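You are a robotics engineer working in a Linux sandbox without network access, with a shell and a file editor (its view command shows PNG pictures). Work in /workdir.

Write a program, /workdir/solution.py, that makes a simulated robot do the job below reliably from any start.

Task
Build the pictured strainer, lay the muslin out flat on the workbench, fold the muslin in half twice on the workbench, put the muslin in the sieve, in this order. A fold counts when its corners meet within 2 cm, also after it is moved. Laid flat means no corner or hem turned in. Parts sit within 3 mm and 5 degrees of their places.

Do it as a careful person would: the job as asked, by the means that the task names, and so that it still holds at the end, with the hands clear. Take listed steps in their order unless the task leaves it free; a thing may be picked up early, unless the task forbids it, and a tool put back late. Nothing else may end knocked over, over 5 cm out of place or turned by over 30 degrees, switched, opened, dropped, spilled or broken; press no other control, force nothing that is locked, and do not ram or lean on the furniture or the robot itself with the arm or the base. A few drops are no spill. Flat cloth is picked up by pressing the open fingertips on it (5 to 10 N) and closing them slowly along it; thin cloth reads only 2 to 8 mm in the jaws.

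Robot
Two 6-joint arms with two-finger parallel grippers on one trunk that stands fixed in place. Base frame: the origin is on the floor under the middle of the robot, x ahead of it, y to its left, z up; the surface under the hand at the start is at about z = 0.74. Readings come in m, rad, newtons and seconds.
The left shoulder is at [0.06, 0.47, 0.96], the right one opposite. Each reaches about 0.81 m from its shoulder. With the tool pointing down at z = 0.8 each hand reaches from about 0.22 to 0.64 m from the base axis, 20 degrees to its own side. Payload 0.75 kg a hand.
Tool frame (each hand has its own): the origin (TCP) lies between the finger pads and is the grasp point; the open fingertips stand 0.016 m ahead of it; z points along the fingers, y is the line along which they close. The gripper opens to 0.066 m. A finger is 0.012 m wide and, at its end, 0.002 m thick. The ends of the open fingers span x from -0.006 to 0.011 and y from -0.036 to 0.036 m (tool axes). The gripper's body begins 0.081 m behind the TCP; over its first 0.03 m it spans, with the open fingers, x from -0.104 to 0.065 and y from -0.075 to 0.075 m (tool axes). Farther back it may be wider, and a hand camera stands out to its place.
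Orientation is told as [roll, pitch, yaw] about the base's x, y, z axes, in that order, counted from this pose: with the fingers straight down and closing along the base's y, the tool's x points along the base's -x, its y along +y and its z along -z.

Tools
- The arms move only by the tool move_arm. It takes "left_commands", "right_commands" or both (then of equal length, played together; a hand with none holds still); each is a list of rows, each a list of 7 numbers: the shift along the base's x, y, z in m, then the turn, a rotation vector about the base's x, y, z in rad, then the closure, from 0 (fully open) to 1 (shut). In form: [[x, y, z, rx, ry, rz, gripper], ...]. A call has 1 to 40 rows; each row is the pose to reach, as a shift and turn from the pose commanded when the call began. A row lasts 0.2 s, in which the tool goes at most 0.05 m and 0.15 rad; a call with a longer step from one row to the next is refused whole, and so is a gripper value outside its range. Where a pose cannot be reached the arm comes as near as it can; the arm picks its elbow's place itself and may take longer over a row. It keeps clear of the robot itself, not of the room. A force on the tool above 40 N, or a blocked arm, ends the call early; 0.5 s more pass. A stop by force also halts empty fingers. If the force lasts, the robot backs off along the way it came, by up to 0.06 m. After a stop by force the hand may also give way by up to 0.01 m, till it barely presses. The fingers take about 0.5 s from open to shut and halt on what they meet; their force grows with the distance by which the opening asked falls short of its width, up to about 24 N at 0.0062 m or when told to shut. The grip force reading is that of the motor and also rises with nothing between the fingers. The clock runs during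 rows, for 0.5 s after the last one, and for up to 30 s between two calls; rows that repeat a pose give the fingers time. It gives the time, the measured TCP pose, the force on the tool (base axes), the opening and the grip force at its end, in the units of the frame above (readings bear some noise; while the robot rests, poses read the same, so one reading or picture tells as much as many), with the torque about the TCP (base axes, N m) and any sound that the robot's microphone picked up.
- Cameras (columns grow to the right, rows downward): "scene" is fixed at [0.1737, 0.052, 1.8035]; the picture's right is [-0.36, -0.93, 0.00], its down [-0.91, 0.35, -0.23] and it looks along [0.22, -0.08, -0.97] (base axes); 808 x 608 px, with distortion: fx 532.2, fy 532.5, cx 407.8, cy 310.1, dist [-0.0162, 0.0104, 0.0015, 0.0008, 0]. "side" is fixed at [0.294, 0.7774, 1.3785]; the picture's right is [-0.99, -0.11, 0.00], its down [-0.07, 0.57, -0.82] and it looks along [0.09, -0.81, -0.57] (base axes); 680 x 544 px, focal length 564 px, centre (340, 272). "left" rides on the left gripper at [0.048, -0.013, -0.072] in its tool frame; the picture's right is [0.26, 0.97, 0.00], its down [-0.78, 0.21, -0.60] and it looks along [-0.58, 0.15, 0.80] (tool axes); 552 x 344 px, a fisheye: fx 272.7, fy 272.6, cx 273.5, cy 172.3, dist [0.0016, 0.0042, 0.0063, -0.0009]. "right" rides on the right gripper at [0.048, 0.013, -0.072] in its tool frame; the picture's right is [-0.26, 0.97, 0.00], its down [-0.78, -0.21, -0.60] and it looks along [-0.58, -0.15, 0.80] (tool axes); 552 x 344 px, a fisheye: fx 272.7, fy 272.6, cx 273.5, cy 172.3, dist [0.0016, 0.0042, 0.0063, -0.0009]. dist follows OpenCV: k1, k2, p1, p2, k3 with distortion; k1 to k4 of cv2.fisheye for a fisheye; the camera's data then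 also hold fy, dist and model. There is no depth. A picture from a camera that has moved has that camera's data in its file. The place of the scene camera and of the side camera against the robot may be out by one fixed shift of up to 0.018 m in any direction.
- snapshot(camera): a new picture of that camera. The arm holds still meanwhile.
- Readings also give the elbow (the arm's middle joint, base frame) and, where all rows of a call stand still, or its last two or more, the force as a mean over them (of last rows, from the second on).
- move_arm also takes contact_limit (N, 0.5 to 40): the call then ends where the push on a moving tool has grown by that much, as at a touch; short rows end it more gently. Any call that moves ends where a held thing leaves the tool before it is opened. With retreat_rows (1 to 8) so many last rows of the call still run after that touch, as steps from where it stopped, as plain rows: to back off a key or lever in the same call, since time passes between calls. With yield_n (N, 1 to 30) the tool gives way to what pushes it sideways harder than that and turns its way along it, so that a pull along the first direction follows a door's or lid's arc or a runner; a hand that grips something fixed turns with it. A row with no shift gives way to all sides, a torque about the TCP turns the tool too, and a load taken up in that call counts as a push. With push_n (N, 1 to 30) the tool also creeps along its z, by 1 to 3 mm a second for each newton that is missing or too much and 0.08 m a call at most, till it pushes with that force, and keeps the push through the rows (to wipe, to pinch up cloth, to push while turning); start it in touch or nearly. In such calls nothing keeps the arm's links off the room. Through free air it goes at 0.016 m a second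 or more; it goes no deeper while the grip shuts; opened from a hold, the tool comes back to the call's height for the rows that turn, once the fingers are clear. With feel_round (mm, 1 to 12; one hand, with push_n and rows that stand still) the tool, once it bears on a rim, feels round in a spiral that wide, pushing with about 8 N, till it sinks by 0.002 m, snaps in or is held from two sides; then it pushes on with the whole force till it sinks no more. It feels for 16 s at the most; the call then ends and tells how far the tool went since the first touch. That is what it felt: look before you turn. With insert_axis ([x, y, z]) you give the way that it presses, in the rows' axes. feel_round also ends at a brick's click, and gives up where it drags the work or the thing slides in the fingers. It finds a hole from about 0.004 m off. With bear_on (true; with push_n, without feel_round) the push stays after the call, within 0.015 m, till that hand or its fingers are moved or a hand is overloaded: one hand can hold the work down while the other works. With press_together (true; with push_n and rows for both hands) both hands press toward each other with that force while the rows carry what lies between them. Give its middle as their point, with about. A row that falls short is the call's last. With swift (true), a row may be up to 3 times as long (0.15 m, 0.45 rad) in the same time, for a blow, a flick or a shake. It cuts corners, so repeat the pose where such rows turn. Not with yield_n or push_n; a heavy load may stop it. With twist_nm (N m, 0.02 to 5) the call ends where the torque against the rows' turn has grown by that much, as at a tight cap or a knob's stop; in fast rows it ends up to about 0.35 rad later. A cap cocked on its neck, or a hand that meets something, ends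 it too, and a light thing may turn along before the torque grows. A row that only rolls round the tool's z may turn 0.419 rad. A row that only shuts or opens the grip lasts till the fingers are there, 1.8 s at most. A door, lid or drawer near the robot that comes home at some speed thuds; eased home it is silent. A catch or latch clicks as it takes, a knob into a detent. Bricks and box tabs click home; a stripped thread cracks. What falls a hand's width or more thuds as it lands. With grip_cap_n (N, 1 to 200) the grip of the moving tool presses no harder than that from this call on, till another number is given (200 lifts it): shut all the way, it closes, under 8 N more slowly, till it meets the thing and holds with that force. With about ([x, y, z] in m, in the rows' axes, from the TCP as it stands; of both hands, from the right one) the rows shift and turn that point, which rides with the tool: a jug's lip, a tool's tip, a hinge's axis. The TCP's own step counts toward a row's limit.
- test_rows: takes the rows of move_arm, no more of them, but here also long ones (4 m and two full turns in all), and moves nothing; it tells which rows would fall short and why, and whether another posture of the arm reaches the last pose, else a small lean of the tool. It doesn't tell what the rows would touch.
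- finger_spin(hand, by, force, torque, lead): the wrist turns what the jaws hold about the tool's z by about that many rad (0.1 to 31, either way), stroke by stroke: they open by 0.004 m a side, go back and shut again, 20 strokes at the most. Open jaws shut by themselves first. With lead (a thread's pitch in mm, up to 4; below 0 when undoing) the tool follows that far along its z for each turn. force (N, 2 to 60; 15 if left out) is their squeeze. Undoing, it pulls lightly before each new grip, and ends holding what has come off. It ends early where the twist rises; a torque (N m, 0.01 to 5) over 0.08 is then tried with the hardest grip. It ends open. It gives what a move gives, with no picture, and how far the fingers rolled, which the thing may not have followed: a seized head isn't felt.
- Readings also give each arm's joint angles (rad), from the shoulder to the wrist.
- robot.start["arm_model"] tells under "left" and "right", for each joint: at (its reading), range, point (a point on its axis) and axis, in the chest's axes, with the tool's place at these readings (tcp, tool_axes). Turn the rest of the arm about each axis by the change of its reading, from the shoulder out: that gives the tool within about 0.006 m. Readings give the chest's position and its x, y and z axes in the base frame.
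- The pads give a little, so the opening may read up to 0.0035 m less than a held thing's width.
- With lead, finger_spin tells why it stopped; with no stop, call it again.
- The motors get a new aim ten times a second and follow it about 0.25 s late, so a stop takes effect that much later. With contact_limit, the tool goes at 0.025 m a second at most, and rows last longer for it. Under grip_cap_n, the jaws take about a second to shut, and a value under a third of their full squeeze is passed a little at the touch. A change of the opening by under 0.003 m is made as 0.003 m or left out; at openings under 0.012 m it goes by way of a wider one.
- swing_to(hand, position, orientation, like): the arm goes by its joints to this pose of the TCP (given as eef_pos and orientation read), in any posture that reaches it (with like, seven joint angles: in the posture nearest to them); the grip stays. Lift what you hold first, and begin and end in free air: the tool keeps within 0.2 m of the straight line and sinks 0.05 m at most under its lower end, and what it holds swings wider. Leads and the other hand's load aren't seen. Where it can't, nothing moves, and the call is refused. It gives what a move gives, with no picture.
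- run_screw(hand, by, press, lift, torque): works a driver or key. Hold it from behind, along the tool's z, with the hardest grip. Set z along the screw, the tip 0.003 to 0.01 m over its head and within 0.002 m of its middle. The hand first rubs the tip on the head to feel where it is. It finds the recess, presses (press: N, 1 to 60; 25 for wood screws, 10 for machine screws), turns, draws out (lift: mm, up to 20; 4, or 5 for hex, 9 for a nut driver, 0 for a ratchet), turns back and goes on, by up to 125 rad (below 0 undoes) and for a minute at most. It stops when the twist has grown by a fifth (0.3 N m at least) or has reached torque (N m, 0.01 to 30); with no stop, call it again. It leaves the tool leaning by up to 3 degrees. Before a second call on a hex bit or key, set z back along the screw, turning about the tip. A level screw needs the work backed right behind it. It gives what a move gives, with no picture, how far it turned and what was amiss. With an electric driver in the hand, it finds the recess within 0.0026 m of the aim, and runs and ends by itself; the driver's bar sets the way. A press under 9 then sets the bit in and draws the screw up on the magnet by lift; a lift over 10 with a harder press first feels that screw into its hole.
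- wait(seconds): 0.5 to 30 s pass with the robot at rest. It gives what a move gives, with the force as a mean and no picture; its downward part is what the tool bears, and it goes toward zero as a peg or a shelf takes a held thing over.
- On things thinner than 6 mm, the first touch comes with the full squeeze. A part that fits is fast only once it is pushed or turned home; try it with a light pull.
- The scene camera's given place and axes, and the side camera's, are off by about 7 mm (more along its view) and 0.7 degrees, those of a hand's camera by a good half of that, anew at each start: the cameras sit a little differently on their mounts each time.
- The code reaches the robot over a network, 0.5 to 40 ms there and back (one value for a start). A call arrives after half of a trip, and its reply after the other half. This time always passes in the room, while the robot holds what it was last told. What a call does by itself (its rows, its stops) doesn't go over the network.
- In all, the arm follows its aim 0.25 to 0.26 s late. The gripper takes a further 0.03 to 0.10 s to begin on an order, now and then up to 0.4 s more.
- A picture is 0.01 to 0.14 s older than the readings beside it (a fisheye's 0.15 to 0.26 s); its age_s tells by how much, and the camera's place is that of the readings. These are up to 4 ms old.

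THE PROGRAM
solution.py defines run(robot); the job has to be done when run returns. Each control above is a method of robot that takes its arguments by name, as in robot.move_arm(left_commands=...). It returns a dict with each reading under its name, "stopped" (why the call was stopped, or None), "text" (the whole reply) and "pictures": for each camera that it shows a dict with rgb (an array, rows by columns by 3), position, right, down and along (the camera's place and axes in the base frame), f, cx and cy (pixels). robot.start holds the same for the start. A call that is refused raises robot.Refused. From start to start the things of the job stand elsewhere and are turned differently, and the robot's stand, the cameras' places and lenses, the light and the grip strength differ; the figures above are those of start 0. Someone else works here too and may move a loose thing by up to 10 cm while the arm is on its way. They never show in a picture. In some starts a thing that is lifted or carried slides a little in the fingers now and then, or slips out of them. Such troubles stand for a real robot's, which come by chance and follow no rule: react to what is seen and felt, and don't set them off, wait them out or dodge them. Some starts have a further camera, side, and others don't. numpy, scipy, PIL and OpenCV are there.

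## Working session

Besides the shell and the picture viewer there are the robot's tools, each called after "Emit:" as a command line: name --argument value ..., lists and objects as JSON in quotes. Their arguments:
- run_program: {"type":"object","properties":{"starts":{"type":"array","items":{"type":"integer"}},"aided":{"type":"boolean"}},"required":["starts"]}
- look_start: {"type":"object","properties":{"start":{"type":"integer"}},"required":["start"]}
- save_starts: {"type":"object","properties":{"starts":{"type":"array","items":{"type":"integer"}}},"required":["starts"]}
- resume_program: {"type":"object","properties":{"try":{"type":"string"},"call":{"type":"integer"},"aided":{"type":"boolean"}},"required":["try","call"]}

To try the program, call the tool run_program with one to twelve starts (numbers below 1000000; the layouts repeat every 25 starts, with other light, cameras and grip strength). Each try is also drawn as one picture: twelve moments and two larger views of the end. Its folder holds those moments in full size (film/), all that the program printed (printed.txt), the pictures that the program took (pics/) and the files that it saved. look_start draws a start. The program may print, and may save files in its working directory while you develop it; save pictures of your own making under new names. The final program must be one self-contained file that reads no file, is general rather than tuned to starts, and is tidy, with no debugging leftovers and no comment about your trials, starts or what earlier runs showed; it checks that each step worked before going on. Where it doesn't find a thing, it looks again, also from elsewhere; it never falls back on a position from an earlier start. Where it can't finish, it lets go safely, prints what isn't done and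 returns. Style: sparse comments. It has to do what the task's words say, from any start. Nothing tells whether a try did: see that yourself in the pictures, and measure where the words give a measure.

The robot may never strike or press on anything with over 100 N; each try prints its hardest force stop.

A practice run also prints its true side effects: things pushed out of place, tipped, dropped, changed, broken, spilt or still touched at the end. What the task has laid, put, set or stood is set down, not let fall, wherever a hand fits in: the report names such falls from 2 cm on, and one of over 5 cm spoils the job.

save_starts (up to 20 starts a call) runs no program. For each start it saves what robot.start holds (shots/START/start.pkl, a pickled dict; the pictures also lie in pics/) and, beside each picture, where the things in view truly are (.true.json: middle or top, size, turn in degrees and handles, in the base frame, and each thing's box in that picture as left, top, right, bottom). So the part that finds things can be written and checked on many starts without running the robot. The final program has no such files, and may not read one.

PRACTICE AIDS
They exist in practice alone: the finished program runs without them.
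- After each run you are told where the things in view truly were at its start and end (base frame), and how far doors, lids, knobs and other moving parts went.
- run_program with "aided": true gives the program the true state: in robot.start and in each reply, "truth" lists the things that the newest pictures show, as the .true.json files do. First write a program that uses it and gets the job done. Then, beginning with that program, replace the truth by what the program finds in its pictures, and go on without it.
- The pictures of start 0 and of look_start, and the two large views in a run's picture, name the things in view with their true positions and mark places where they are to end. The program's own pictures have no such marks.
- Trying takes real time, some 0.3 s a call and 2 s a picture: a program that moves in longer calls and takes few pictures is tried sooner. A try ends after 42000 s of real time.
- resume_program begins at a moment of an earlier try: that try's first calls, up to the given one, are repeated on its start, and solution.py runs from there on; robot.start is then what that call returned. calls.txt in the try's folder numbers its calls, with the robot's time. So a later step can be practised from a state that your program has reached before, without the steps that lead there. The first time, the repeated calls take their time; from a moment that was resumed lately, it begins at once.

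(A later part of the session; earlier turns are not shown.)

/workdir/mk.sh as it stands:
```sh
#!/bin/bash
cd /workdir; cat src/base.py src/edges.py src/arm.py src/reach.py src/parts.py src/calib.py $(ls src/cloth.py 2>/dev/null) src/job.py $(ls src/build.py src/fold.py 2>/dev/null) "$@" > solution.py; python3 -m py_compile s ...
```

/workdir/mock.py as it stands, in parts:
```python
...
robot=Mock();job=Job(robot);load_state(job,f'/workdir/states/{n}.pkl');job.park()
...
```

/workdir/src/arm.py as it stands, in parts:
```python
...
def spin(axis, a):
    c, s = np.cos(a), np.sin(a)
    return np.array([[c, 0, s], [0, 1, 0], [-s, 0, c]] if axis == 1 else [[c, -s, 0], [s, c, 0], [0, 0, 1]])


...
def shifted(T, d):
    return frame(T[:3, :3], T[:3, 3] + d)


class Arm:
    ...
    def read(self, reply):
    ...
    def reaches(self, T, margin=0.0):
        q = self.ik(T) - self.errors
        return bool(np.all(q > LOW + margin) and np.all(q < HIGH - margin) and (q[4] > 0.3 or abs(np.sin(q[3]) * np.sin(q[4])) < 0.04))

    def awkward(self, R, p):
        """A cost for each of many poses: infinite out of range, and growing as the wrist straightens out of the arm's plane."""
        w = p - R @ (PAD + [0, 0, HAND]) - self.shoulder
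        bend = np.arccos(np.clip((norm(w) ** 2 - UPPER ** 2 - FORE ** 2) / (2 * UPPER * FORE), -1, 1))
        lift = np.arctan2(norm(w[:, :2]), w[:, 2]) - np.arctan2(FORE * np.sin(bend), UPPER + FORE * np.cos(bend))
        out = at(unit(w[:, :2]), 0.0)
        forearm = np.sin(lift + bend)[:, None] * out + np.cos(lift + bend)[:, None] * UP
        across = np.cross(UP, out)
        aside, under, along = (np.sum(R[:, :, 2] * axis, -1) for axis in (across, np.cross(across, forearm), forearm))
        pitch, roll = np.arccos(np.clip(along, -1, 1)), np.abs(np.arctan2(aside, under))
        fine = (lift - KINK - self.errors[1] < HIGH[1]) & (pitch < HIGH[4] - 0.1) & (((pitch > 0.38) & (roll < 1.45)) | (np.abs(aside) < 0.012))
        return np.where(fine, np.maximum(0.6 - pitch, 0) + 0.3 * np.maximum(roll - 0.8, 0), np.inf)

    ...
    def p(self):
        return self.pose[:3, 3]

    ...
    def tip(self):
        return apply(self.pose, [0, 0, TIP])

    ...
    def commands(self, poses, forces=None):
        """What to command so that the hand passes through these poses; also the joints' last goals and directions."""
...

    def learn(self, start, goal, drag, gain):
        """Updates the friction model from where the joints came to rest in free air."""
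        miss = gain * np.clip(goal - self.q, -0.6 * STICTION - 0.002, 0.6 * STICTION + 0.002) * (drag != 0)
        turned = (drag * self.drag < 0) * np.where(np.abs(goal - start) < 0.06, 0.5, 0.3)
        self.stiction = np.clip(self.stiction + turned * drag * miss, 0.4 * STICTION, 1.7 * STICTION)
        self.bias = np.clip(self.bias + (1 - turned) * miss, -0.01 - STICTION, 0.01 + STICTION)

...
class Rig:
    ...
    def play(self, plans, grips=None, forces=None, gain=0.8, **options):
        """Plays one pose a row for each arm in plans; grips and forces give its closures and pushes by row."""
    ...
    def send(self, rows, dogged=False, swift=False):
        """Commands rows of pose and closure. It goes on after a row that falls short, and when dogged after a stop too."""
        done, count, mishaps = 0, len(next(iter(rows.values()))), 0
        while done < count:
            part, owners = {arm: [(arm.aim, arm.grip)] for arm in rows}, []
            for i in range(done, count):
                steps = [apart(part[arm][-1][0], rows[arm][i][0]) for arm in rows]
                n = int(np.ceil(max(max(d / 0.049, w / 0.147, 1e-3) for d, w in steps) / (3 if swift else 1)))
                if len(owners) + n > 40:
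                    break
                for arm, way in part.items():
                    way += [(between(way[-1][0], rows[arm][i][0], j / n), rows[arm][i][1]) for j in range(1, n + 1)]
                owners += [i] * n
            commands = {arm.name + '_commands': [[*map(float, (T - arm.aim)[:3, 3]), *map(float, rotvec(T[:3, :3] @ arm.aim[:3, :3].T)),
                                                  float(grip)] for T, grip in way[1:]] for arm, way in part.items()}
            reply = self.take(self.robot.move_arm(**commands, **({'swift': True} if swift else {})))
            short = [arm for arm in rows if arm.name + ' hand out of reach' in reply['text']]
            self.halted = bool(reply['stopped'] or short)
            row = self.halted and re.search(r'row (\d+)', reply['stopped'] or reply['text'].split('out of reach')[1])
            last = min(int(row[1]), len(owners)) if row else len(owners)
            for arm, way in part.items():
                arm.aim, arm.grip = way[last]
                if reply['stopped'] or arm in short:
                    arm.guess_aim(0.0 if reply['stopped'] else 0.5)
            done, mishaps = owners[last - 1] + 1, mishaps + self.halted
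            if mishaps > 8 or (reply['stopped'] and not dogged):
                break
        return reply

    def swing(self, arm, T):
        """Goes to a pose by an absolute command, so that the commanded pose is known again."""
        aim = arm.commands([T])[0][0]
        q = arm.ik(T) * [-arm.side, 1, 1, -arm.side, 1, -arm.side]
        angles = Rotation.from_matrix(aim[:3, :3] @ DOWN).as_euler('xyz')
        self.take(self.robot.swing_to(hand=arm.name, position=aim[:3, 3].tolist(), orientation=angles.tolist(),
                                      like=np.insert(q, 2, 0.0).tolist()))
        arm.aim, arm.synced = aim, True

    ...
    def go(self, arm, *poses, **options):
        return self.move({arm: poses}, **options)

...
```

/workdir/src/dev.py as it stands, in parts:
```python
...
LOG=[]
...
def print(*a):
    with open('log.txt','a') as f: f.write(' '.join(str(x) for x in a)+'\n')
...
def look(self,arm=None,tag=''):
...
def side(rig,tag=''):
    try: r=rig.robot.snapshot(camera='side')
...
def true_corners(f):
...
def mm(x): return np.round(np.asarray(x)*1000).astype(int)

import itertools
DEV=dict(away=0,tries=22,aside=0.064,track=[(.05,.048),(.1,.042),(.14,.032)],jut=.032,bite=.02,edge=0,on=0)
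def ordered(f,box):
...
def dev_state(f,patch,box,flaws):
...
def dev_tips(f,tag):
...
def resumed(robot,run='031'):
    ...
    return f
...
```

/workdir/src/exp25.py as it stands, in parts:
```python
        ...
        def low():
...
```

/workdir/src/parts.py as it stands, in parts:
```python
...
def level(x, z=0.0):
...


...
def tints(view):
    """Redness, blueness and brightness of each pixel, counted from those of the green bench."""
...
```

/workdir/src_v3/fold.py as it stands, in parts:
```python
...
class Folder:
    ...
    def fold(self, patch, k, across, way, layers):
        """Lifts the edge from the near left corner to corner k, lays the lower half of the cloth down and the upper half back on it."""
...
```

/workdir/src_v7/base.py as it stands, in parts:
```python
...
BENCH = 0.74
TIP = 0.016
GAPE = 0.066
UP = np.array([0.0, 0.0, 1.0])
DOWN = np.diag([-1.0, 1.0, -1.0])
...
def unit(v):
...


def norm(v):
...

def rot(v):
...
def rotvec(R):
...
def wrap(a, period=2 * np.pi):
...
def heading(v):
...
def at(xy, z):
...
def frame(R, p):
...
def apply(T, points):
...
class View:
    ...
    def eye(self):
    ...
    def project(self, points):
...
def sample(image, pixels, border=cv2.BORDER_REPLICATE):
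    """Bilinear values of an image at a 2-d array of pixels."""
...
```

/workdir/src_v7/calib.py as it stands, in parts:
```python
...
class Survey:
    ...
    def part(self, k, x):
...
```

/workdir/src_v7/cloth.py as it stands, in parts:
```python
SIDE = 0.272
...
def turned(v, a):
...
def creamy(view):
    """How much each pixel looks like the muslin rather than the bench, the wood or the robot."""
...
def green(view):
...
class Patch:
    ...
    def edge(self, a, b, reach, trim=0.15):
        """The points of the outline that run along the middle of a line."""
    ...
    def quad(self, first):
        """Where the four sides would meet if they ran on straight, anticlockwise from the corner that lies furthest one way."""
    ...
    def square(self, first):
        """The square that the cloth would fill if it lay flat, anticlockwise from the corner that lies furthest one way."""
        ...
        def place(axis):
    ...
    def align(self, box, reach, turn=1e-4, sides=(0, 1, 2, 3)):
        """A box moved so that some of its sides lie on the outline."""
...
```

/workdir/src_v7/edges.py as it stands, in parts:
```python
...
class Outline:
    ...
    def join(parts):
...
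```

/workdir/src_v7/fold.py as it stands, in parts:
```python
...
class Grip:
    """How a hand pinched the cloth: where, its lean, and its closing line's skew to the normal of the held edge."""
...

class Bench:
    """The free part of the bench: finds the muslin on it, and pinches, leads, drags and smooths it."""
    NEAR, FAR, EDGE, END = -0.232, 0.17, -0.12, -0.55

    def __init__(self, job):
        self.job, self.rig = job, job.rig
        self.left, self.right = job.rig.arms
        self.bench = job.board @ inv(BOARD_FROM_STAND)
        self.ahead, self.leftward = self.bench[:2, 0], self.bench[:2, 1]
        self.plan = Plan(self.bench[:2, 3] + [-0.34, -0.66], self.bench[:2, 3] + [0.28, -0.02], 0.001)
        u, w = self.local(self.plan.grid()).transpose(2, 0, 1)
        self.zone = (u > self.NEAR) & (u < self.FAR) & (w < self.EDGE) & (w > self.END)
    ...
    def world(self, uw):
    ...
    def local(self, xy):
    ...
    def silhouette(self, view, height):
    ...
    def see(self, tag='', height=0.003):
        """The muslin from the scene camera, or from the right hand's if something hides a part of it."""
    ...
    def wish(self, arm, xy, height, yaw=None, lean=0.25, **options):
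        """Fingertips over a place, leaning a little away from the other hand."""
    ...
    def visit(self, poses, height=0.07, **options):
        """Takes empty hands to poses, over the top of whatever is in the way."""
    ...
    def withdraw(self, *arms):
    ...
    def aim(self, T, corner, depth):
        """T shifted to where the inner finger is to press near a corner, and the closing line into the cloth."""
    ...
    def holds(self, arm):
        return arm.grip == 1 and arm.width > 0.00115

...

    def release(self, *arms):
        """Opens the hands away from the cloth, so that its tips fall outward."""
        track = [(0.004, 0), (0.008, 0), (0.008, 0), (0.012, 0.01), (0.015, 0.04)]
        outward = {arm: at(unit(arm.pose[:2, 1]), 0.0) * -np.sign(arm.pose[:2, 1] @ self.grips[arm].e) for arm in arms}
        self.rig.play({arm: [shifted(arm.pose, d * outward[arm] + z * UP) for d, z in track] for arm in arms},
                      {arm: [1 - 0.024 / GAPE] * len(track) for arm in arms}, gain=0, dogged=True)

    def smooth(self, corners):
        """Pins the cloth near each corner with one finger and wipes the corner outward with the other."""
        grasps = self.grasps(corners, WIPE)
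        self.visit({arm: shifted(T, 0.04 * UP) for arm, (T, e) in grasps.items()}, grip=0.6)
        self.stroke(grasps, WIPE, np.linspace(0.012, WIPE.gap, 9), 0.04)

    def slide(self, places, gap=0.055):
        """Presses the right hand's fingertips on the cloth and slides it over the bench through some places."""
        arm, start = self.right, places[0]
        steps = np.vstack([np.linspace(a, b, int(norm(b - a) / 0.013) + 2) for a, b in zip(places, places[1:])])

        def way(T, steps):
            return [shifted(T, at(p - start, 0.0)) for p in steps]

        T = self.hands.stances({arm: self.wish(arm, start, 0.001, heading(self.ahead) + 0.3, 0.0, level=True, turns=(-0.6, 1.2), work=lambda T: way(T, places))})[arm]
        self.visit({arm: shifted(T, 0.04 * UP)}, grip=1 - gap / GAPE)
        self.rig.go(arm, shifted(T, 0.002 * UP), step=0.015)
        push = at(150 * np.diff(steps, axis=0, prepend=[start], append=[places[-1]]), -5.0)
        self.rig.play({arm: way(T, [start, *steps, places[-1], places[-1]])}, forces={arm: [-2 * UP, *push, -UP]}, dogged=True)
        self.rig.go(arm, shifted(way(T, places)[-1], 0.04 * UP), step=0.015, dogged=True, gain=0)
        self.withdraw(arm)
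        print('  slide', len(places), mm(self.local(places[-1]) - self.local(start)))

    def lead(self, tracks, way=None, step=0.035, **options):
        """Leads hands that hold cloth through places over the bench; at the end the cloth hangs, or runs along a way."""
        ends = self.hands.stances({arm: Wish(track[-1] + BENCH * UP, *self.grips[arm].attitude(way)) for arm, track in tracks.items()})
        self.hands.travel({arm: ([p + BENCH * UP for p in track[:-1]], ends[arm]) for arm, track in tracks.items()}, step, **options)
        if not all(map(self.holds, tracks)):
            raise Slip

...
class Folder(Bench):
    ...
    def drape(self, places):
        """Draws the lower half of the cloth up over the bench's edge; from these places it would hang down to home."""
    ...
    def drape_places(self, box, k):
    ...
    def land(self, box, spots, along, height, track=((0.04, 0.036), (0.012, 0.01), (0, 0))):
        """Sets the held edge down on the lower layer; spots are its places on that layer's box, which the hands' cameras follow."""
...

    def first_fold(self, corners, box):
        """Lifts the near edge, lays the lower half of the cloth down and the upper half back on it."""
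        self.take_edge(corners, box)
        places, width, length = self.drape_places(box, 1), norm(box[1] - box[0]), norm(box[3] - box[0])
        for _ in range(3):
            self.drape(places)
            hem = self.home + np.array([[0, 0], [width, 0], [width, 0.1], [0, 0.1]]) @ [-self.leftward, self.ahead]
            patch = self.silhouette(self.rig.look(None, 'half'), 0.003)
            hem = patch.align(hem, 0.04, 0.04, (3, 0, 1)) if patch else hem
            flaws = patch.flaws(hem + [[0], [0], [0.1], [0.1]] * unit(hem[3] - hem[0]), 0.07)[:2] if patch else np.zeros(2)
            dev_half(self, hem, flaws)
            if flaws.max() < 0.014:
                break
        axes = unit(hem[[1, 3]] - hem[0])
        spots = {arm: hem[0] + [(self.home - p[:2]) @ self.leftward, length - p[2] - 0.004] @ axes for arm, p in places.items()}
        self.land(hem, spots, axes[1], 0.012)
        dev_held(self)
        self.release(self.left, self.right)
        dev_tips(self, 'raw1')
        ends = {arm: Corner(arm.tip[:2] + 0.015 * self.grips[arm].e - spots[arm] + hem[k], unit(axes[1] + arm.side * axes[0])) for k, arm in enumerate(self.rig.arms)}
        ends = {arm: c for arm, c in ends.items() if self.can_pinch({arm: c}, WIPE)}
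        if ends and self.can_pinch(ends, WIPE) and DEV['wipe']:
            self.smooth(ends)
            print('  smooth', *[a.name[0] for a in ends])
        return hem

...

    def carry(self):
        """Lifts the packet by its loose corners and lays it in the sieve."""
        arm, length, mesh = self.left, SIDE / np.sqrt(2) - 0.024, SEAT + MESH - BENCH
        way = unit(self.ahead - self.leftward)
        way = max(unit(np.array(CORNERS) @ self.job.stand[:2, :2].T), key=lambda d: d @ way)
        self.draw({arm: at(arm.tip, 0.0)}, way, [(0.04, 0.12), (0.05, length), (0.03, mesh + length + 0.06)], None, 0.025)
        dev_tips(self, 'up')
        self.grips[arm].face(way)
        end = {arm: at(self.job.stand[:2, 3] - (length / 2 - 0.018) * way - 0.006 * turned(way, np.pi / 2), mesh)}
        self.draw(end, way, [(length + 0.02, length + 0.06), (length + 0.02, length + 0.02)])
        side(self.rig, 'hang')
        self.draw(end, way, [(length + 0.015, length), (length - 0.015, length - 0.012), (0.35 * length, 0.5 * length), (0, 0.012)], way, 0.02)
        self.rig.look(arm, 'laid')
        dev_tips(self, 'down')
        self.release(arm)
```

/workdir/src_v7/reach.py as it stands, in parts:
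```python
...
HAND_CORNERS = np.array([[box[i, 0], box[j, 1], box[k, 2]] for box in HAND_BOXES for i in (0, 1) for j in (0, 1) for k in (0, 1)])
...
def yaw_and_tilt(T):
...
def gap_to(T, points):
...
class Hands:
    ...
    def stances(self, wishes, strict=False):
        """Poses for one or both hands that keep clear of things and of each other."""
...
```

```bash
cd /workdir && python3 - <<'E'
s=open('src/arm.py').read()
s=s.replace("(roll < 1.45)","(roll < 1.9)")
s=s.replace("""            commands = {arm.name + '_commands': [[*map(float, (T - arm.aim)[:3, 3]), *map(float, rotvec(T[:3, :3] @ arm.aim[:3, :3].T)),
                                                  float(grip)] for T, grip in way[1:]] for arm, way in part.items()}
""","""            commands = {arm.name + '_commands': [arm.row(*row) for row in way[1:]] for arm, way in part.items()}
""")
s=s.replace("""    def learn(self, start""","""    def row(self, T, grip):
        return np.r_[(T - self.aim)[:3, 3], rotvec(T[:3, :3] @ self.aim[:3, :3].T), grip].tolist()

    def learn(self, start""")
s=s.replace("""    def swing(self, arm, T):""","""    def allows(self, arm, poses):
        \"\"\"Whether the robot would follow these poses, which it doesn't where it comes too near itself.\"\"\"
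        rows = [arm.row(T, arm.grip) for T in arm.commands(poses)[0]]
        return 'would fall short' not in self.robot.test_rows(**{arm.name + '_commands': rows})['text']

    def swing(self, arm, T):""")
open('src/arm.py','w').write(s)

s=open('src/fold.py').read()
s=s.replace('''class Bench:
    """The free''','''class Scoop:
    """A hand that slants along the bench's edge, so that its lower finger can dip beside it and pass under jutting cloth."""
    GAP, DIP, BITE = 0.06, 0.017, 0.016
    FINGER = np.array([[x * (0.0065 + 0.42 * back), y * (0.002 + 0.28 * back), -back] for x in (-1, 1) for y in (0, 1) for back in np.arange(0, 0.06, 0.002)])

    def __init__(self, arm, ahead, yaw, slant, roll):
        self.arm, self.R = arm, spin(2, heading(ahead) + arm.side * yaw) @ spin(1, roll) @ rot([-arm.side * slant, 0, 0]) @ DOWN
        finger = self.FINGER * [1, arm.side, 1] @ self.R.T
        self.out = (finger[finger[:, 2] < self.DIP, :2] @ ahead).max() + 0.002
        self.cost = 120 * max(self.out - 0.017, 0) + roll + 0.5 * abs(yaw - 0.3) - slant
        self.e, self.p = -arm.side * unit(self.R[:2, 1]), None
        self.angles = np.round([yaw, slant, roll], 2)

    def pose(self, xy, height, opening=GAP):
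        """The hand's pose with its lower fingertip at a place."""
        return frame(self.R, at(xy, BENCH + height) - self.R @ [0, self.arm.side * opening / 2, TIP])

    def attitude(self, way=None):
        return yaw_and_tilt(self.R)


class Bench:
    """The free''')
s=s.replace("NEAR, FAR, EDGE, END = -0.232, 0.17, -0.12, -0.55","NEAR, FAR, EDGE, END = -0.232, 0.17, -0.12, -0.55\n    BRINK, THICK = -0.239, 0.028")
old=s[s.index("    def release(self, *arms):"):s.index("    def smooth(self, corners):")]
s=s.replace(old,'''    def release(self, *arms):
        """Opens the hands away from the cloth, so that its tips fall outward."""
        plans = {}
        for arm in arms:
            outward, slant = at(unit(arm.pose[:2, 1]), 0.0) * -np.sign(arm.pose[:2, 1] @ self.grips[arm].e), abs(arm.pose[2, 1])
            track = np.array([(4, 0), (8, 0), (8, 0), (12, 10), (15, 40)]) + slant * np.array([(0, 5), (0, 10), (15, 12), (20, 0), (20, 0)])
            plans[arm] = [shifted(arm.pose, d * outward + z * UP) for d, z in track / 1000]
        self.rig.play(plans, {arm: [1 - 0.024 / GAPE] * 5 for arm in arms}, gain=0, dogged=True)

''')
old=s[s.index("    def slide(self, places, gap=0.055):"):s.index("    def lead(self, tracks")]
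s=s.replace(old,'''    def slide(self, places, gap=0.055, turn=0.0):
        """Presses the right hand's fingertips on the cloth and slides it over the bench through some places, turning evenly on the way."""
        arm, start = self.right, places[0]
        steps = np.vstack([start] + [np.linspace(a, b, int(norm(b - a) / 0.013) + 2) for a, b in zip(places, places[1:])] + [places[-1]] * 2)
        moves = np.diff(steps, axis=0, prepend=[start])
        turns = turn * np.cumsum(norm(moves)) / (norm(moves).sum() + 1e-6)

        def way(T):
            return [level([*p, a]) @ level([*-start, 0]) @ T for p, a in zip(steps, turns)]

        T = self.hands.stances({arm: self.wish(arm, start, 0.001, heading(self.ahead) + 0.3 - turn, 0.0, level=True, turns=(-0.6, 1.2), work=lambda T: way(T)[::-2])})[arm]
        self.visit({arm: shifted(T, 0.04 * UP)}, grip=1 - gap / GAPE)
        self.rig.go(arm, shifted(T, 0.002 * UP), step=0.015)
        self.rig.play({arm: way(T)}, forces={arm: [-2 * UP, *at(150 * moves[1:-1], -5.0), -UP]}, dogged=True)
        print('  slide', len(places), mm(self.local(places[-1]) - self.local(start)), round(np.degrees(turn)), 'miss', mm(self.local(arm.tip[:2]) - self.local(places[-1])))
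        self.rig.go(arm, shifted(way(T)[-1], 0.04 * UP), step=0.015, dogged=True, gain=0)
        self.withdraw(arm)

    def plan_scoop(self, arm, w):
        """The best way for a hand to scoop under a hem that crosses the bench's edge at w, or None if there is no room."""
        angles = np.mgrid[-0.2:0.61:0.1, 0.45:0.91:0.075, 0:0.51:0.05].reshape(3, -1).T
        for scoop in sorted((Scoop(arm, self.ahead, *a) for a in angles), key=lambda scoop: scoop.cost):
            outer, inner = self.world([[self.BRINK - scoop.out - 0.004, w + arm.side * d] for d in (0.025, -scoop.BITE - 0.006)])
            poses = [scoop.pose(outer, 0.02), scoop.pose(outer, -scoop.DIP), scoop.pose(inner, -scoop.DIP), scoop.pose(inner, 0, 0)]
            body = np.vstack([apply(T, HAND_CORNERS[16:]) for T in poses])
            if (scoop.out < 0.027 and body[:, 0].min() > 0.145 and body[:, 2].min() > BENCH + 0.008
                    and all(arm.reaches(T, 0.01) and np.isfinite(arm.awkward(T[None, :3, :3], T[None, :3, 3])) and gap_to(T, self.hands.obstacles) > 0.002 for T in poses)
                    and self.rig.allows(arm, [shifted(poses[0], 0.2 * UP), *poses[1:]])):
                print('  stance', arm.name[0], scoop.angles, mm(scoop.out))
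                return scoop
        return None

    def see_brink(self, arm, w):
        """Where a hand's camera has the bench's edge and a hem that crosses it near w, and how far the cloth juts."""
        view = self.rig.look(arm, 'brink')
        eye, (u, v) = at(self.local(view.eye), view.eye[2] - BENCH), np.mgrid[-0.065:0.025:0.0005, 0.03:-0.06:-0.0005]
        pixels = view.project(at(self.world(np.stack([self.BRINK + u, w + arm.side * v], -1)), BENCH + 0.001))
        cloth, bare, light = (sample(np.float32(layer), pixels) for layer in (creamy(view), green(view), tints(view)[..., 2]))
        hem = np.argmax(np.cumsum(0.5 - cloth[130:160].mean(0)))
        beside = bare[:, max(hem - 30, 0):max(hem - 6, 1)] > 0.5
        if not 8 < hem < 130 or beside.mean() < 0.1:
            return None
        under = self.BRINK + u[np.argmax(np.cumsum(0.5 - beside.mean(1))), 0]
        brink = eye[0] + (under - eye[0]) * (1 + self.THICK / eye[2])
        rises = ndimage.gaussian_filter(light[:125, hem + 16:hem + 50], 1.5, order=(1, 0))
        end = self.BRINK + np.median(u[np.argmax(rises, 0), 0])
        print('  brink', arm.name[0], mm([brink - self.BRINK, v[0, hem], brink - end]), '#', view.number)
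        return np.array([brink, w + arm.side * v[0, hem]]), brink - end

    def jut(self, box, scoops, w):
        """Slides the cloth till its near side juts over the bench's edge from w on; gives its box and what the hands then see."""
        sides = {arm: int(arm is self.right) for arm in scoops}
        juts = {arm: scoop.out + 0.009 for arm, scoop in scoops.items()}
        for _ in range(4):
            near = self.world([[self.BRINK - juts[self.left], w], [self.BRINK - juts.get(self.right, juts[self.left]), w - norm(box[1] - box[0])]])
            turn, start = wrap(heading(near[1] - near[0]) - heading(box[1] - box[0])), box[:2].mean(0) + 0.068 * unit(box[3] - box[0])
            end, box = near[0] + turned(start - box[0], turn), near[0] + turned(box - box[0], turn)
            self.slide([start, end], turn=turn)
            dev_jut(self, box)
            hems = self.local(box)[:, 1]
            self.visit({arm: scoop.pose(self.world([self.BRINK - 0.012, hems[sides[arm]] + arm.side * 0.025]), 0.025) for arm, scoop in scoops.items()}, grip=1 - Scoop.GAP / GAPE)
            seen = {arm: self.see_brink(arm, hems[sides[arm]]) for arm in scoops}
            if not all(seen.values()):
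                break
            if all(-0.006 < seen[arm][1] - juts[arm] < 0.008 for arm in scoops):
                return box, seen
            tips = np.array([self.world(spot - [jut, 0]) for spot, jut in seen.values()])
            turn = heading(tips[1] - tips[0]) - heading(box[1] - box[0]) if len(tips) > 1 else 0
            box = tips.mean(0) + turned(box - box[:len(tips)].mean(0), turn)
            self.withdraw(self.left)
        raise Slip

    def scoop(self, box, scoops, seen):
        """Takes jutting corners by their faces, with one finger passing under all layers."""
        track = [(0.026, 0.005), (0.026, -0.01), (0.026, -Scoop.DIP), (0.026, -Scoop.DIP), (0.016, -Scoop.DIP), (0.007, -Scoop.DIP), (0.003, -0.012), (0, -0.005)]
        track = [(*row, Scoop.GAP) for row in track] + [(0, 0, g) for g in np.r_[np.linspace(Scoop.GAP, 0, 8), 0, 0]]
        plans = {}
        for arm, scoop in scoops.items():
            spot, jut = seen[arm]
            out = np.clip(jut - 0.009, scoop.out, scoop.out + 0.003)
            plans[arm] = [scoop.pose(self.world(spot + [-out, arm.side * (d - scoop.BITE)]), h, g) for d, h, g in track]
            scoop.p = box[int(arm is self.right)] + (jut - out) * self.ahead - arm.side * scoop.BITE * self.leftward
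            self.grips[arm] = scoop
        self.rig.play({arm: way[:4] for arm, way in plans.items()}, gain=0, dogged=True)
        dev_low(self, seen)
        self.rig.play({arm: way[4:] for arm, way in plans.items()}, {arm: [1 - row[2] / GAPE for row in track[4:]] for arm in scoops}, gain=0, dogged=True)
        dev_scooped(self, scoops, box)
        if not all(map(self.holds, scoops)):
            raise Slip

''')
s=s.replace("arm.width > 0.00115","arm.width > DEV['thin']")
old=s[s.index("    def first_fold(self, corners, box):"):s.index("    def carry(self):")]
s=s.replace(old,'''    def fold(self, box, k):
        """Lays the lower half of the held cloth down and the upper half back on it; the hands hold corners 0 and k of its box."""
        places, width, length = self.drape_places(box, k), norm(box[k] - box[0]), norm(box[-k] - box[0])
        for _ in range(3):
            self.drape(places)
            hem = self.home + np.array([[0, 0], [width, 0], [width, 0.1], [0, 0.1]]) @ [-self.leftward, self.ahead]
            patch = self.silhouette(self.rig.look(None, 'half'), 0.003)
            side(self.rig, 'half')
            hem = patch.align(hem, 0.04, 0.04, (3, 0, 1)) if patch else hem
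            flaws = patch.flaws(hem + [[0], [0], [0.1], [0.1]] * unit(hem[3] - hem[0]), 0.07)[:2] if patch else np.zeros(2)
            dev_half(self, hem, flaws)
            if flaws.max() < 0.014:
                break
        axes = unit(hem[[1, 3]] - hem[0])
        spots = {arm: hem[0] + [(self.home - p[:2]) @ self.leftward, length - p[2] - DEV['beyond']] @ axes for arm, p in places.items()}
        self.land(hem, spots, axes[1], 0.009 if k == 1 else 0.016)
        dev_held(self)
        self.release(self.left, self.right)
        self.withdraw()

    def first_fold(self, box):
        w = self.local(self.home)[1]
        scoops = {self.left: self.plan_scoop(self.left, w), self.right: self.plan_scoop(self.right, w - SIDE)}
        box, seen = self.jut(box, scoops, w)
        self.scoop(box, scoops, seen)
        self.fold(box, 1)

    def turn_strip(self, box):
        """Swings the strip's left end round its right end, till it lies square to the bench's edge."""
        along, middle = unit(box[1] - box[0]), box.mean(0)
        pivot, turn = middle + 0.06 * along, wrap(heading(-self.ahead) - heading(along))
        shift = self.home + SIDE * (0.3 * self.ahead - 0.6 * self.leftward) - pivot
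        self.slide([pivot + t * shift + turned(-0.15 * along, t * turn) for t in np.linspace(0, 1, 7)], turn=turn)

    def second_fold(self, box):
        w = self.local(self.home)[1]
        scoops = {self.left: self.plan_scoop(self.left, w), self.right: self.plan_scoop(self.right, w - SIDE / 2)}
        box, seen = self.jut(box, scoops, w)
        self.scoop(box, scoops, seen)
        self.fold(box, 1)

    def take_packet(self, box):
        w = self.local(self.home)[1]
        scoops = {self.left: self.plan_scoop(self.left, w)}
        box, seen = self.jut(box, scoops, w)
        self.scoop(box, scoops, seen)
        self.grips[self.left] = Grip(self.left, self.left.pose, self.left.tip[:2], scoops[self.left].e, unit(box[2] - box[0]))

''')
s=s.replace("[(0.04, 0.12), (0.05, length)","[(0.025, 0.05), (0.05, 0.12), (0.06, length)")
open('src/fold.py','w').write(s)
s=open('src/dev.py').read()
s=s.replace("edge=0,on=0)","edge=0,on=0,thin=0.0003,beyond=0.0)")
s+='''
def brink_local(f,p): return np.r_[f.local(p[:2])-[f.BRINK,f.local(f.home)[1]],p[2]-BENCH]
def dev_jut(f,box):
    f.rig.look(None,'jut');c=true_corners(f);print('  jut',*[mm(brink_local(f,p)) for p in c[np.argsort(-c[:,1])] if f.local(p[:2])[0]<-.2])
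def dev_low(f,seen):
    out=[]
    for a in seen:
        f.rig.look(a,'low');p=apply(a.pose,[0,a.side*a.width/2,TIP]);out.append(mm([*(f.local(p[:2])-seen[a][0]),p[2]-BENCH]))
    print('  low',*out)
def dev_scooped(f,scoops,box):
    for a in scoops: f.rig.look(a,'pinched')
    c=true_corners(f);B=f.bench[:3,:3]
    for a in scoops: print('  scooped',a.name[0],round(a.width*1000,1),'e',mm((scoops[a].p-box[int(a is f.right)])@f.ahead),*[mm((p-a.tip)@B) for p in c if norm(p-a.tip)<.06],'#',len(LOG))
def dev_held(f):
    for a in f.rig.arms: f.rig.look(a,'held')
    c=true_corners(f);B=f.bench[:3,:3]
    print('  held',*[a.name[0]+' '+' '.join(str(mm((p-a.tip)@B)) for p in c[np.argsort(c[:,2])] if norm(p-a.tip)<.06) for a in f.rig.arms])
def dev_half(f,hem,flaws):
    c=true_corners(f);low=c[np.argsort(c[:,2])[:2]];low=low[np.argsort(-low[:,1])];o=f.local(f.home);wide=norm(hem[1]-hem[0])>.2
    print('  half',mm(flaws),'seen',mm(f.local(hem[:2])-o).ravel(),'off',mm(f.local(low[:,:2])-f.local(hem[:1+wide])).ravel(),'#',len(LOG))
    if wide: DEV['low']=[int(np.argmin(norm(c-p))) for p in low]
def dev_hang(f):
    f.rig.look(None,'hang');side(f.rig,'hang');c=true_corners(f);out=[]
    for a in f.rig.arms:
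        i=np.argmin(norm(c-a.tip));b=min([(i+1)%4,(i-1)%4],key=lambda m:c[m,2]);out.append(mm((c[b]-a.tip)@f.bench[:3,:3]))
    print('  hang',*out)
'''
open('src/dev.py','w').write(s)
E
cat > src/exp26.py <<'E'

def run(robot):
    f=resumed(robot,'048');rig=f.rig;first=f.leftward-f.ahead
    try:
        patch=f.see('state');box=patch.square(first);dev_state(f,patch,box,patch.flaws(box))
        f.first_fold(box);dev_tips(f,'fold1')
        f.turn_strip(f.see('strip',0.005).quad(first));dev_tips(f,'turn1')
        box=f.see('strip',0.005).quad(first);shift=(f.home-box[0])@f.leftward*f.leftward
        f.slide([box.mean(0),box.mean(0)+shift]);dev_tips(f,'slid1')
        f.second_fold(f.see('strip',0.005).quad(first));dev_tips(f,'fold2')
        f.take_packet(f.see('packet',0.006).quad(first));f.carry();f.withdraw();dev_tips(f,'end')
    except Exception as e:
        import traceback;print('FAIL',repr(e),[(x.name,x.lineno) for x in traceback.extract_tb(e.__traceback__)])
E
./mk.sh src/dev.py src/exp26.py; cat mock3.py; cat mock3_stages.py; cat fake.py | head -70; for p in "4 287" "7 323" "10 289" "3 410"; do set -- $p; awk -v t=$2 '{print}' runs/048_start$1/calls.txt | grep -E " ($(($2-1))|$2)\.[0-9]" | tail -4 | cut -c1-70; done
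```

```text
# kinematic test of the cloth pipeline on all layouts with synthetic silhouettes
import sys,os,pickle,glob,json,time,numpy as np
src=open('/workdir/mock.py').read();P=print
exec(open('/workdir/solution.py').read().replace('def run(robot)','def run_(robot)'))
exec(src[src.index('class Mock'):src.index('robot=Mock()')])
os.makedirs('/tmp/mock_start0',exist_ok=True);os.chdir('/tmp/mock_start0')
for name in [k for k in list(globals()) if k.startswith('dev_')]: globals()[name]=lambda *a,**k:None
Rig.look=lambda *a,**k:None
Bench.close_up=lambda *a,**k:None
def poly(f,pts):
    m=np.zeros(f.plan.shape,np.uint8);cv2.fillPoly(m,[np.int32(f.plan.cell(f.home+np.array(pts)@[-f.leftward,f.ahead]))],1);return Patch(f.plan,m>0,1.0-m)
def rect(f,a,b): return poly(f,[[0,0],[a,0],[a,b],[0,b]])
REC=[]
_send=Rig.play
def play(self,plans,*a,**k):
    fr=sys._getframe(1)
    while fr.f_code.co_name in('move','go','travel','lead'): fr=fr.f_back
    who=fr.f_code.co_name+('<'+fr.f_back.f_code.co_name if fr.f_code.co_name in('visit','draw','hoist') else '')
    N=len(next(iter(plans.values())));out={}
    for i in range(N):
        Ts=[plans[x][i] if x in plans else x.pose for x in self.arms];g=hand_gaps(Ts[0][None],Ts[1][None])[0,0]
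        if g<.004: out['gap']=min(out.get('gap',(9,)),(round(g*1000),i,N))
        for x,T in zip(self.arms,Ts):
            if x not in plans: continue
            X,_,Z=apply(T,HAND_CORNERS[8:]).T;q=x.ik(T)
            for key,v in (('obs',gap_to(T,OBS)),('stand',np.maximum(X-.172,Z-.89).min()),('bench',Z.min()-BENCH+.004)):
                if v<0: out[x.name[0]+key]=min(out.get(x.name[0]+key,(9,)),(round(v*1000),i,N))
            for j in np.flatnonzero((q<LOW-.02)|(q>HIGH+.03)): out[x.name[0]+'q%d'%j]=(i,N)
            if i and abs(wrap(q[3]-x.ik(plans[x][i-1])[3],np.pi))>.6: out[x.name[0]+'sing']=(i,N)
    if out: REC.append(who+' '+' '.join(k+str(v).replace(' ','') for k,v in out.items()))
    return _send(self,plans,*a,**k)
def stage(name,fn):
    REC.clear()
    try: fn();r=''
    except (Failure,Slip) as e:
        import traceback;r=repr(e)[:7]+'@'+traceback.extract_tb(e.__traceback__)[-2].name
    if r or REC: P(f'\n  {name}:{r}',' | '.join(REC),end='')
for n in map(int,sys.argv[1:]):
    robot=Mock();job=Job(robot);T={t['name']:t for t in json.load(open(f'/workdir/shots/{n}/pics/000_scene.true.json'))['things']};S=T['drip stand']
    job.stand=level([*S['centre'][:2],wrap(np.radians(S['yaw']),np.pi/2)],BOARD);job.board=job.stand@BOARD_FROM_STAND;job.rig.scene_pose=View(robot.start['pictures']['scene']).pose
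    job.stand=job.stand@level([*eval(os.environ.get("SH","0,0")),0]);Rig.play=_send;job.park();f=Folder(job);OBS=f.hands.obstacles;Rig.play=play;t0=time.time()
    P(n,mm(f.local(f.home)),end='');flat_=rect(f,SIDE,SIDE);box=flat_.square(f.leftward-f.ahead);Bench.silhouette=lambda *a:flat_
    def fs():
        if sys._getframe(1).f_code.co_name=='make_room': P(' room',end='');job.stand=job.stand@level([.045,.045,0]);f.hands.obstacles=f.obstacles()
    f.follow_strainer=fs;OBS=OBS[OBS[:,2]>BENCH+.1];stage('room',f.make_room);OBS=f.hands.obstacles
    flat_=rect(f,SIDE,SIDE);box=flat_.square(f.leftward-f.ahead);f.withdraw()
    exec(open('/workdir/mock3_stages.py').read())
    P(f' t{time.time()-t0:.0f}')
true_corners=lambda f:np.zeros((4,3));side=lambda *a:0
DEV['wipe']=1
for hand in (1,-1):
    stage(f'lay{hand}',lambda:(f.take_edge(f.edge_from_home(flat_,box,hand)),f.lay(.246),f.put_down()))
stage('iron',lambda:(f.iron(box),f.slide([f.home+[.12,-.08],f.home+[.015,-.015]],.013)))
tri=poly(f,[[0,0],[.13,.04],[.26,0],[.13,.19]]);f.see=lambda *a:tri
for t in (1,2,4): stage(f'spread{t}',lambda:(f.spread(t),f.put_down()))
stage('f1',lambda:(f.first_fold(f.edge_from_home(flat_,box,1),box),f.withdraw()))
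f.take_stack=lambda arm,c,box:f.take({arm:c},BOTH_LAYERS,box)
stage('f2',lambda:(f.second_fold(rect(f,SIDE,SIDE/2)),f.withdraw()))
pk=rect(f,SIDE/2,SIDE/2);flat_.align=lambda b,*a:b
stage('carry',lambda:(f.scoop(f.jut(pk)),f.carry(),f.withdraw()))
from devlib import *
import time
for _f in ('build','fold'): exec(open(f'/workdir/src/{_f}.py').read())
class RB:
    def __init__(s,n): s.start=pickle.load(open(f'shots/{n}/start.pkl','rb'))
def fake(n):
    job=Job(RB(n));T=named(truth0(n));st=T['drip stand'];job.stand=level([*st['centre'][:2],np.radians(wrap(st['yaw']+90,90))],BOARD);job.board=job.stand@BOARD_FROM_STAND
    job.built=True
    for a in job.rig.arms: a.q=a.ik(job.rest(a))
    return job,T
224 286.6 s move_arm
225 286.6 s snapshot
226 322.9 s move_arm
227 322.9 s snapshot
217 289.4 s move_arm
218 289.4 s snapshot
264 410.3 s move_arm
265 410.3 s snapshot
```

```bash
cd /workdir && ls && wc -l src/*.py && cat mk.sh && cat src/exp26.py
```

```text
__pycache__
big.pkl
bl.sh
cl.sh
crops.py
devlib.py
fake.py
hands.py
heaps.pkl
last.sh
lg.sh
mk.sh
mock.py
mock2.py
mock3.py
mock3_all.py
mock3_one.py
mock3_stages.py
pics
raw.py
runs
sheet.py
shots
show.py
solution.py
src
src_v1
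src_v2
src_v3
src_v4
src_v5
src_v6
src_v7
start0
states
t1.py
t10.py
t11.py
t12.py
t13.py
t14.py
t15.py
t16.py
t17.py
t18.py
t2.py
t20.py
t21.py
t22.py
t23.py
t24.py
t25.py
t26.py
t27.py
t28.py
t29.py
t3.py
t30.py
t31.py
t32.py
t33.py
t34.py
t35.py
t36.py
t37.py
t38.py
t39.py
t4.py
t40.py
t41.py
t42.py
t43.py
t44.py
t45.py
t46.py
t47.py
t5.py
t6.py
t7.py
t8.py
t9.py
tags.py
tr.py
v
w.pkl
   306 src/arm.py
    62 src/arm0.py
   160 src/base.py
   392 src/build.py
   124 src/calib.py
   140 src/cloth.py
   159 src/dev.py
   177 src/edges.py
    34 src/exp1.py
    33 src/exp10.py
    16 src/exp11.py
    67 src/exp12.py
    31 src/exp13.py
    25 src/exp14.py
    68 src/exp15.py
    85 src/exp16.py
     5 src/exp17.py
    26 src/exp18.py
    27 src/exp19.py
    24 src/exp2.py
    16 src/exp20.py
    14 src/exp21.py
    30 src/exp22.py
    13 src/exp23.py
    27 src/exp24.py
    34 src/exp25.py
    13 src/exp26.py
    18 src/exp3.py
    16 src/exp4.py
    13 src/exp5.py
    20 src/exp6.py
     9 src/exp7.py
    67 src/exp8.py
    37 src/exp9.py
   542 src/fold.py
   464 src/fold_gather.py
   192 src/fold_old.py
    54 src/job.py
   192 src/parts.py
   172 src/reach.py
  3904 total
#!/bin/bash
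cd /workdir; cat src/base.py src/edges.py src/arm.py src/reach.py src/parts.py src/calib.py $(ls src/cloth.py 2>/dev/null) src/job.py $(ls src/build.py src/fold.py 2>/dev/null) "$@" > solution.py; python3 -m py_compile solution.py

def run(robot):
    f=resumed(robot,'048');rig=f.rig;first=f.leftward-f.ahead
    try:
        patch=f.see('state');box=patch.square(first);dev_state(f,patch,box,patch.flaws(box))
        f.first_fold(box);dev_tips(f,'fold1')
        f.turn_strip(f.see('strip',0.005).quad(first));dev_tips(f,'turn1')
        box=f.see('strip',0.005).quad(first);shift=(f.home-box[0])@f.leftward*f.leftward
        f.slide([box.mean(0),box.mean(0)+shift]);dev_tips(f,'slid1')
        f.second_fold(f.see('strip',0.005).quad(first));dev_tips(f,'fold2')
        f.take_packet(f.see('packet',0.006).quad(first));f.carry();f.withdraw();dev_tips(f,'end')
    except Exception as e:
        import traceback;print('FAIL',repr(e),[(x.name,x.lineno) for x in traceback.extract_tb(e.__traceback__)])
```

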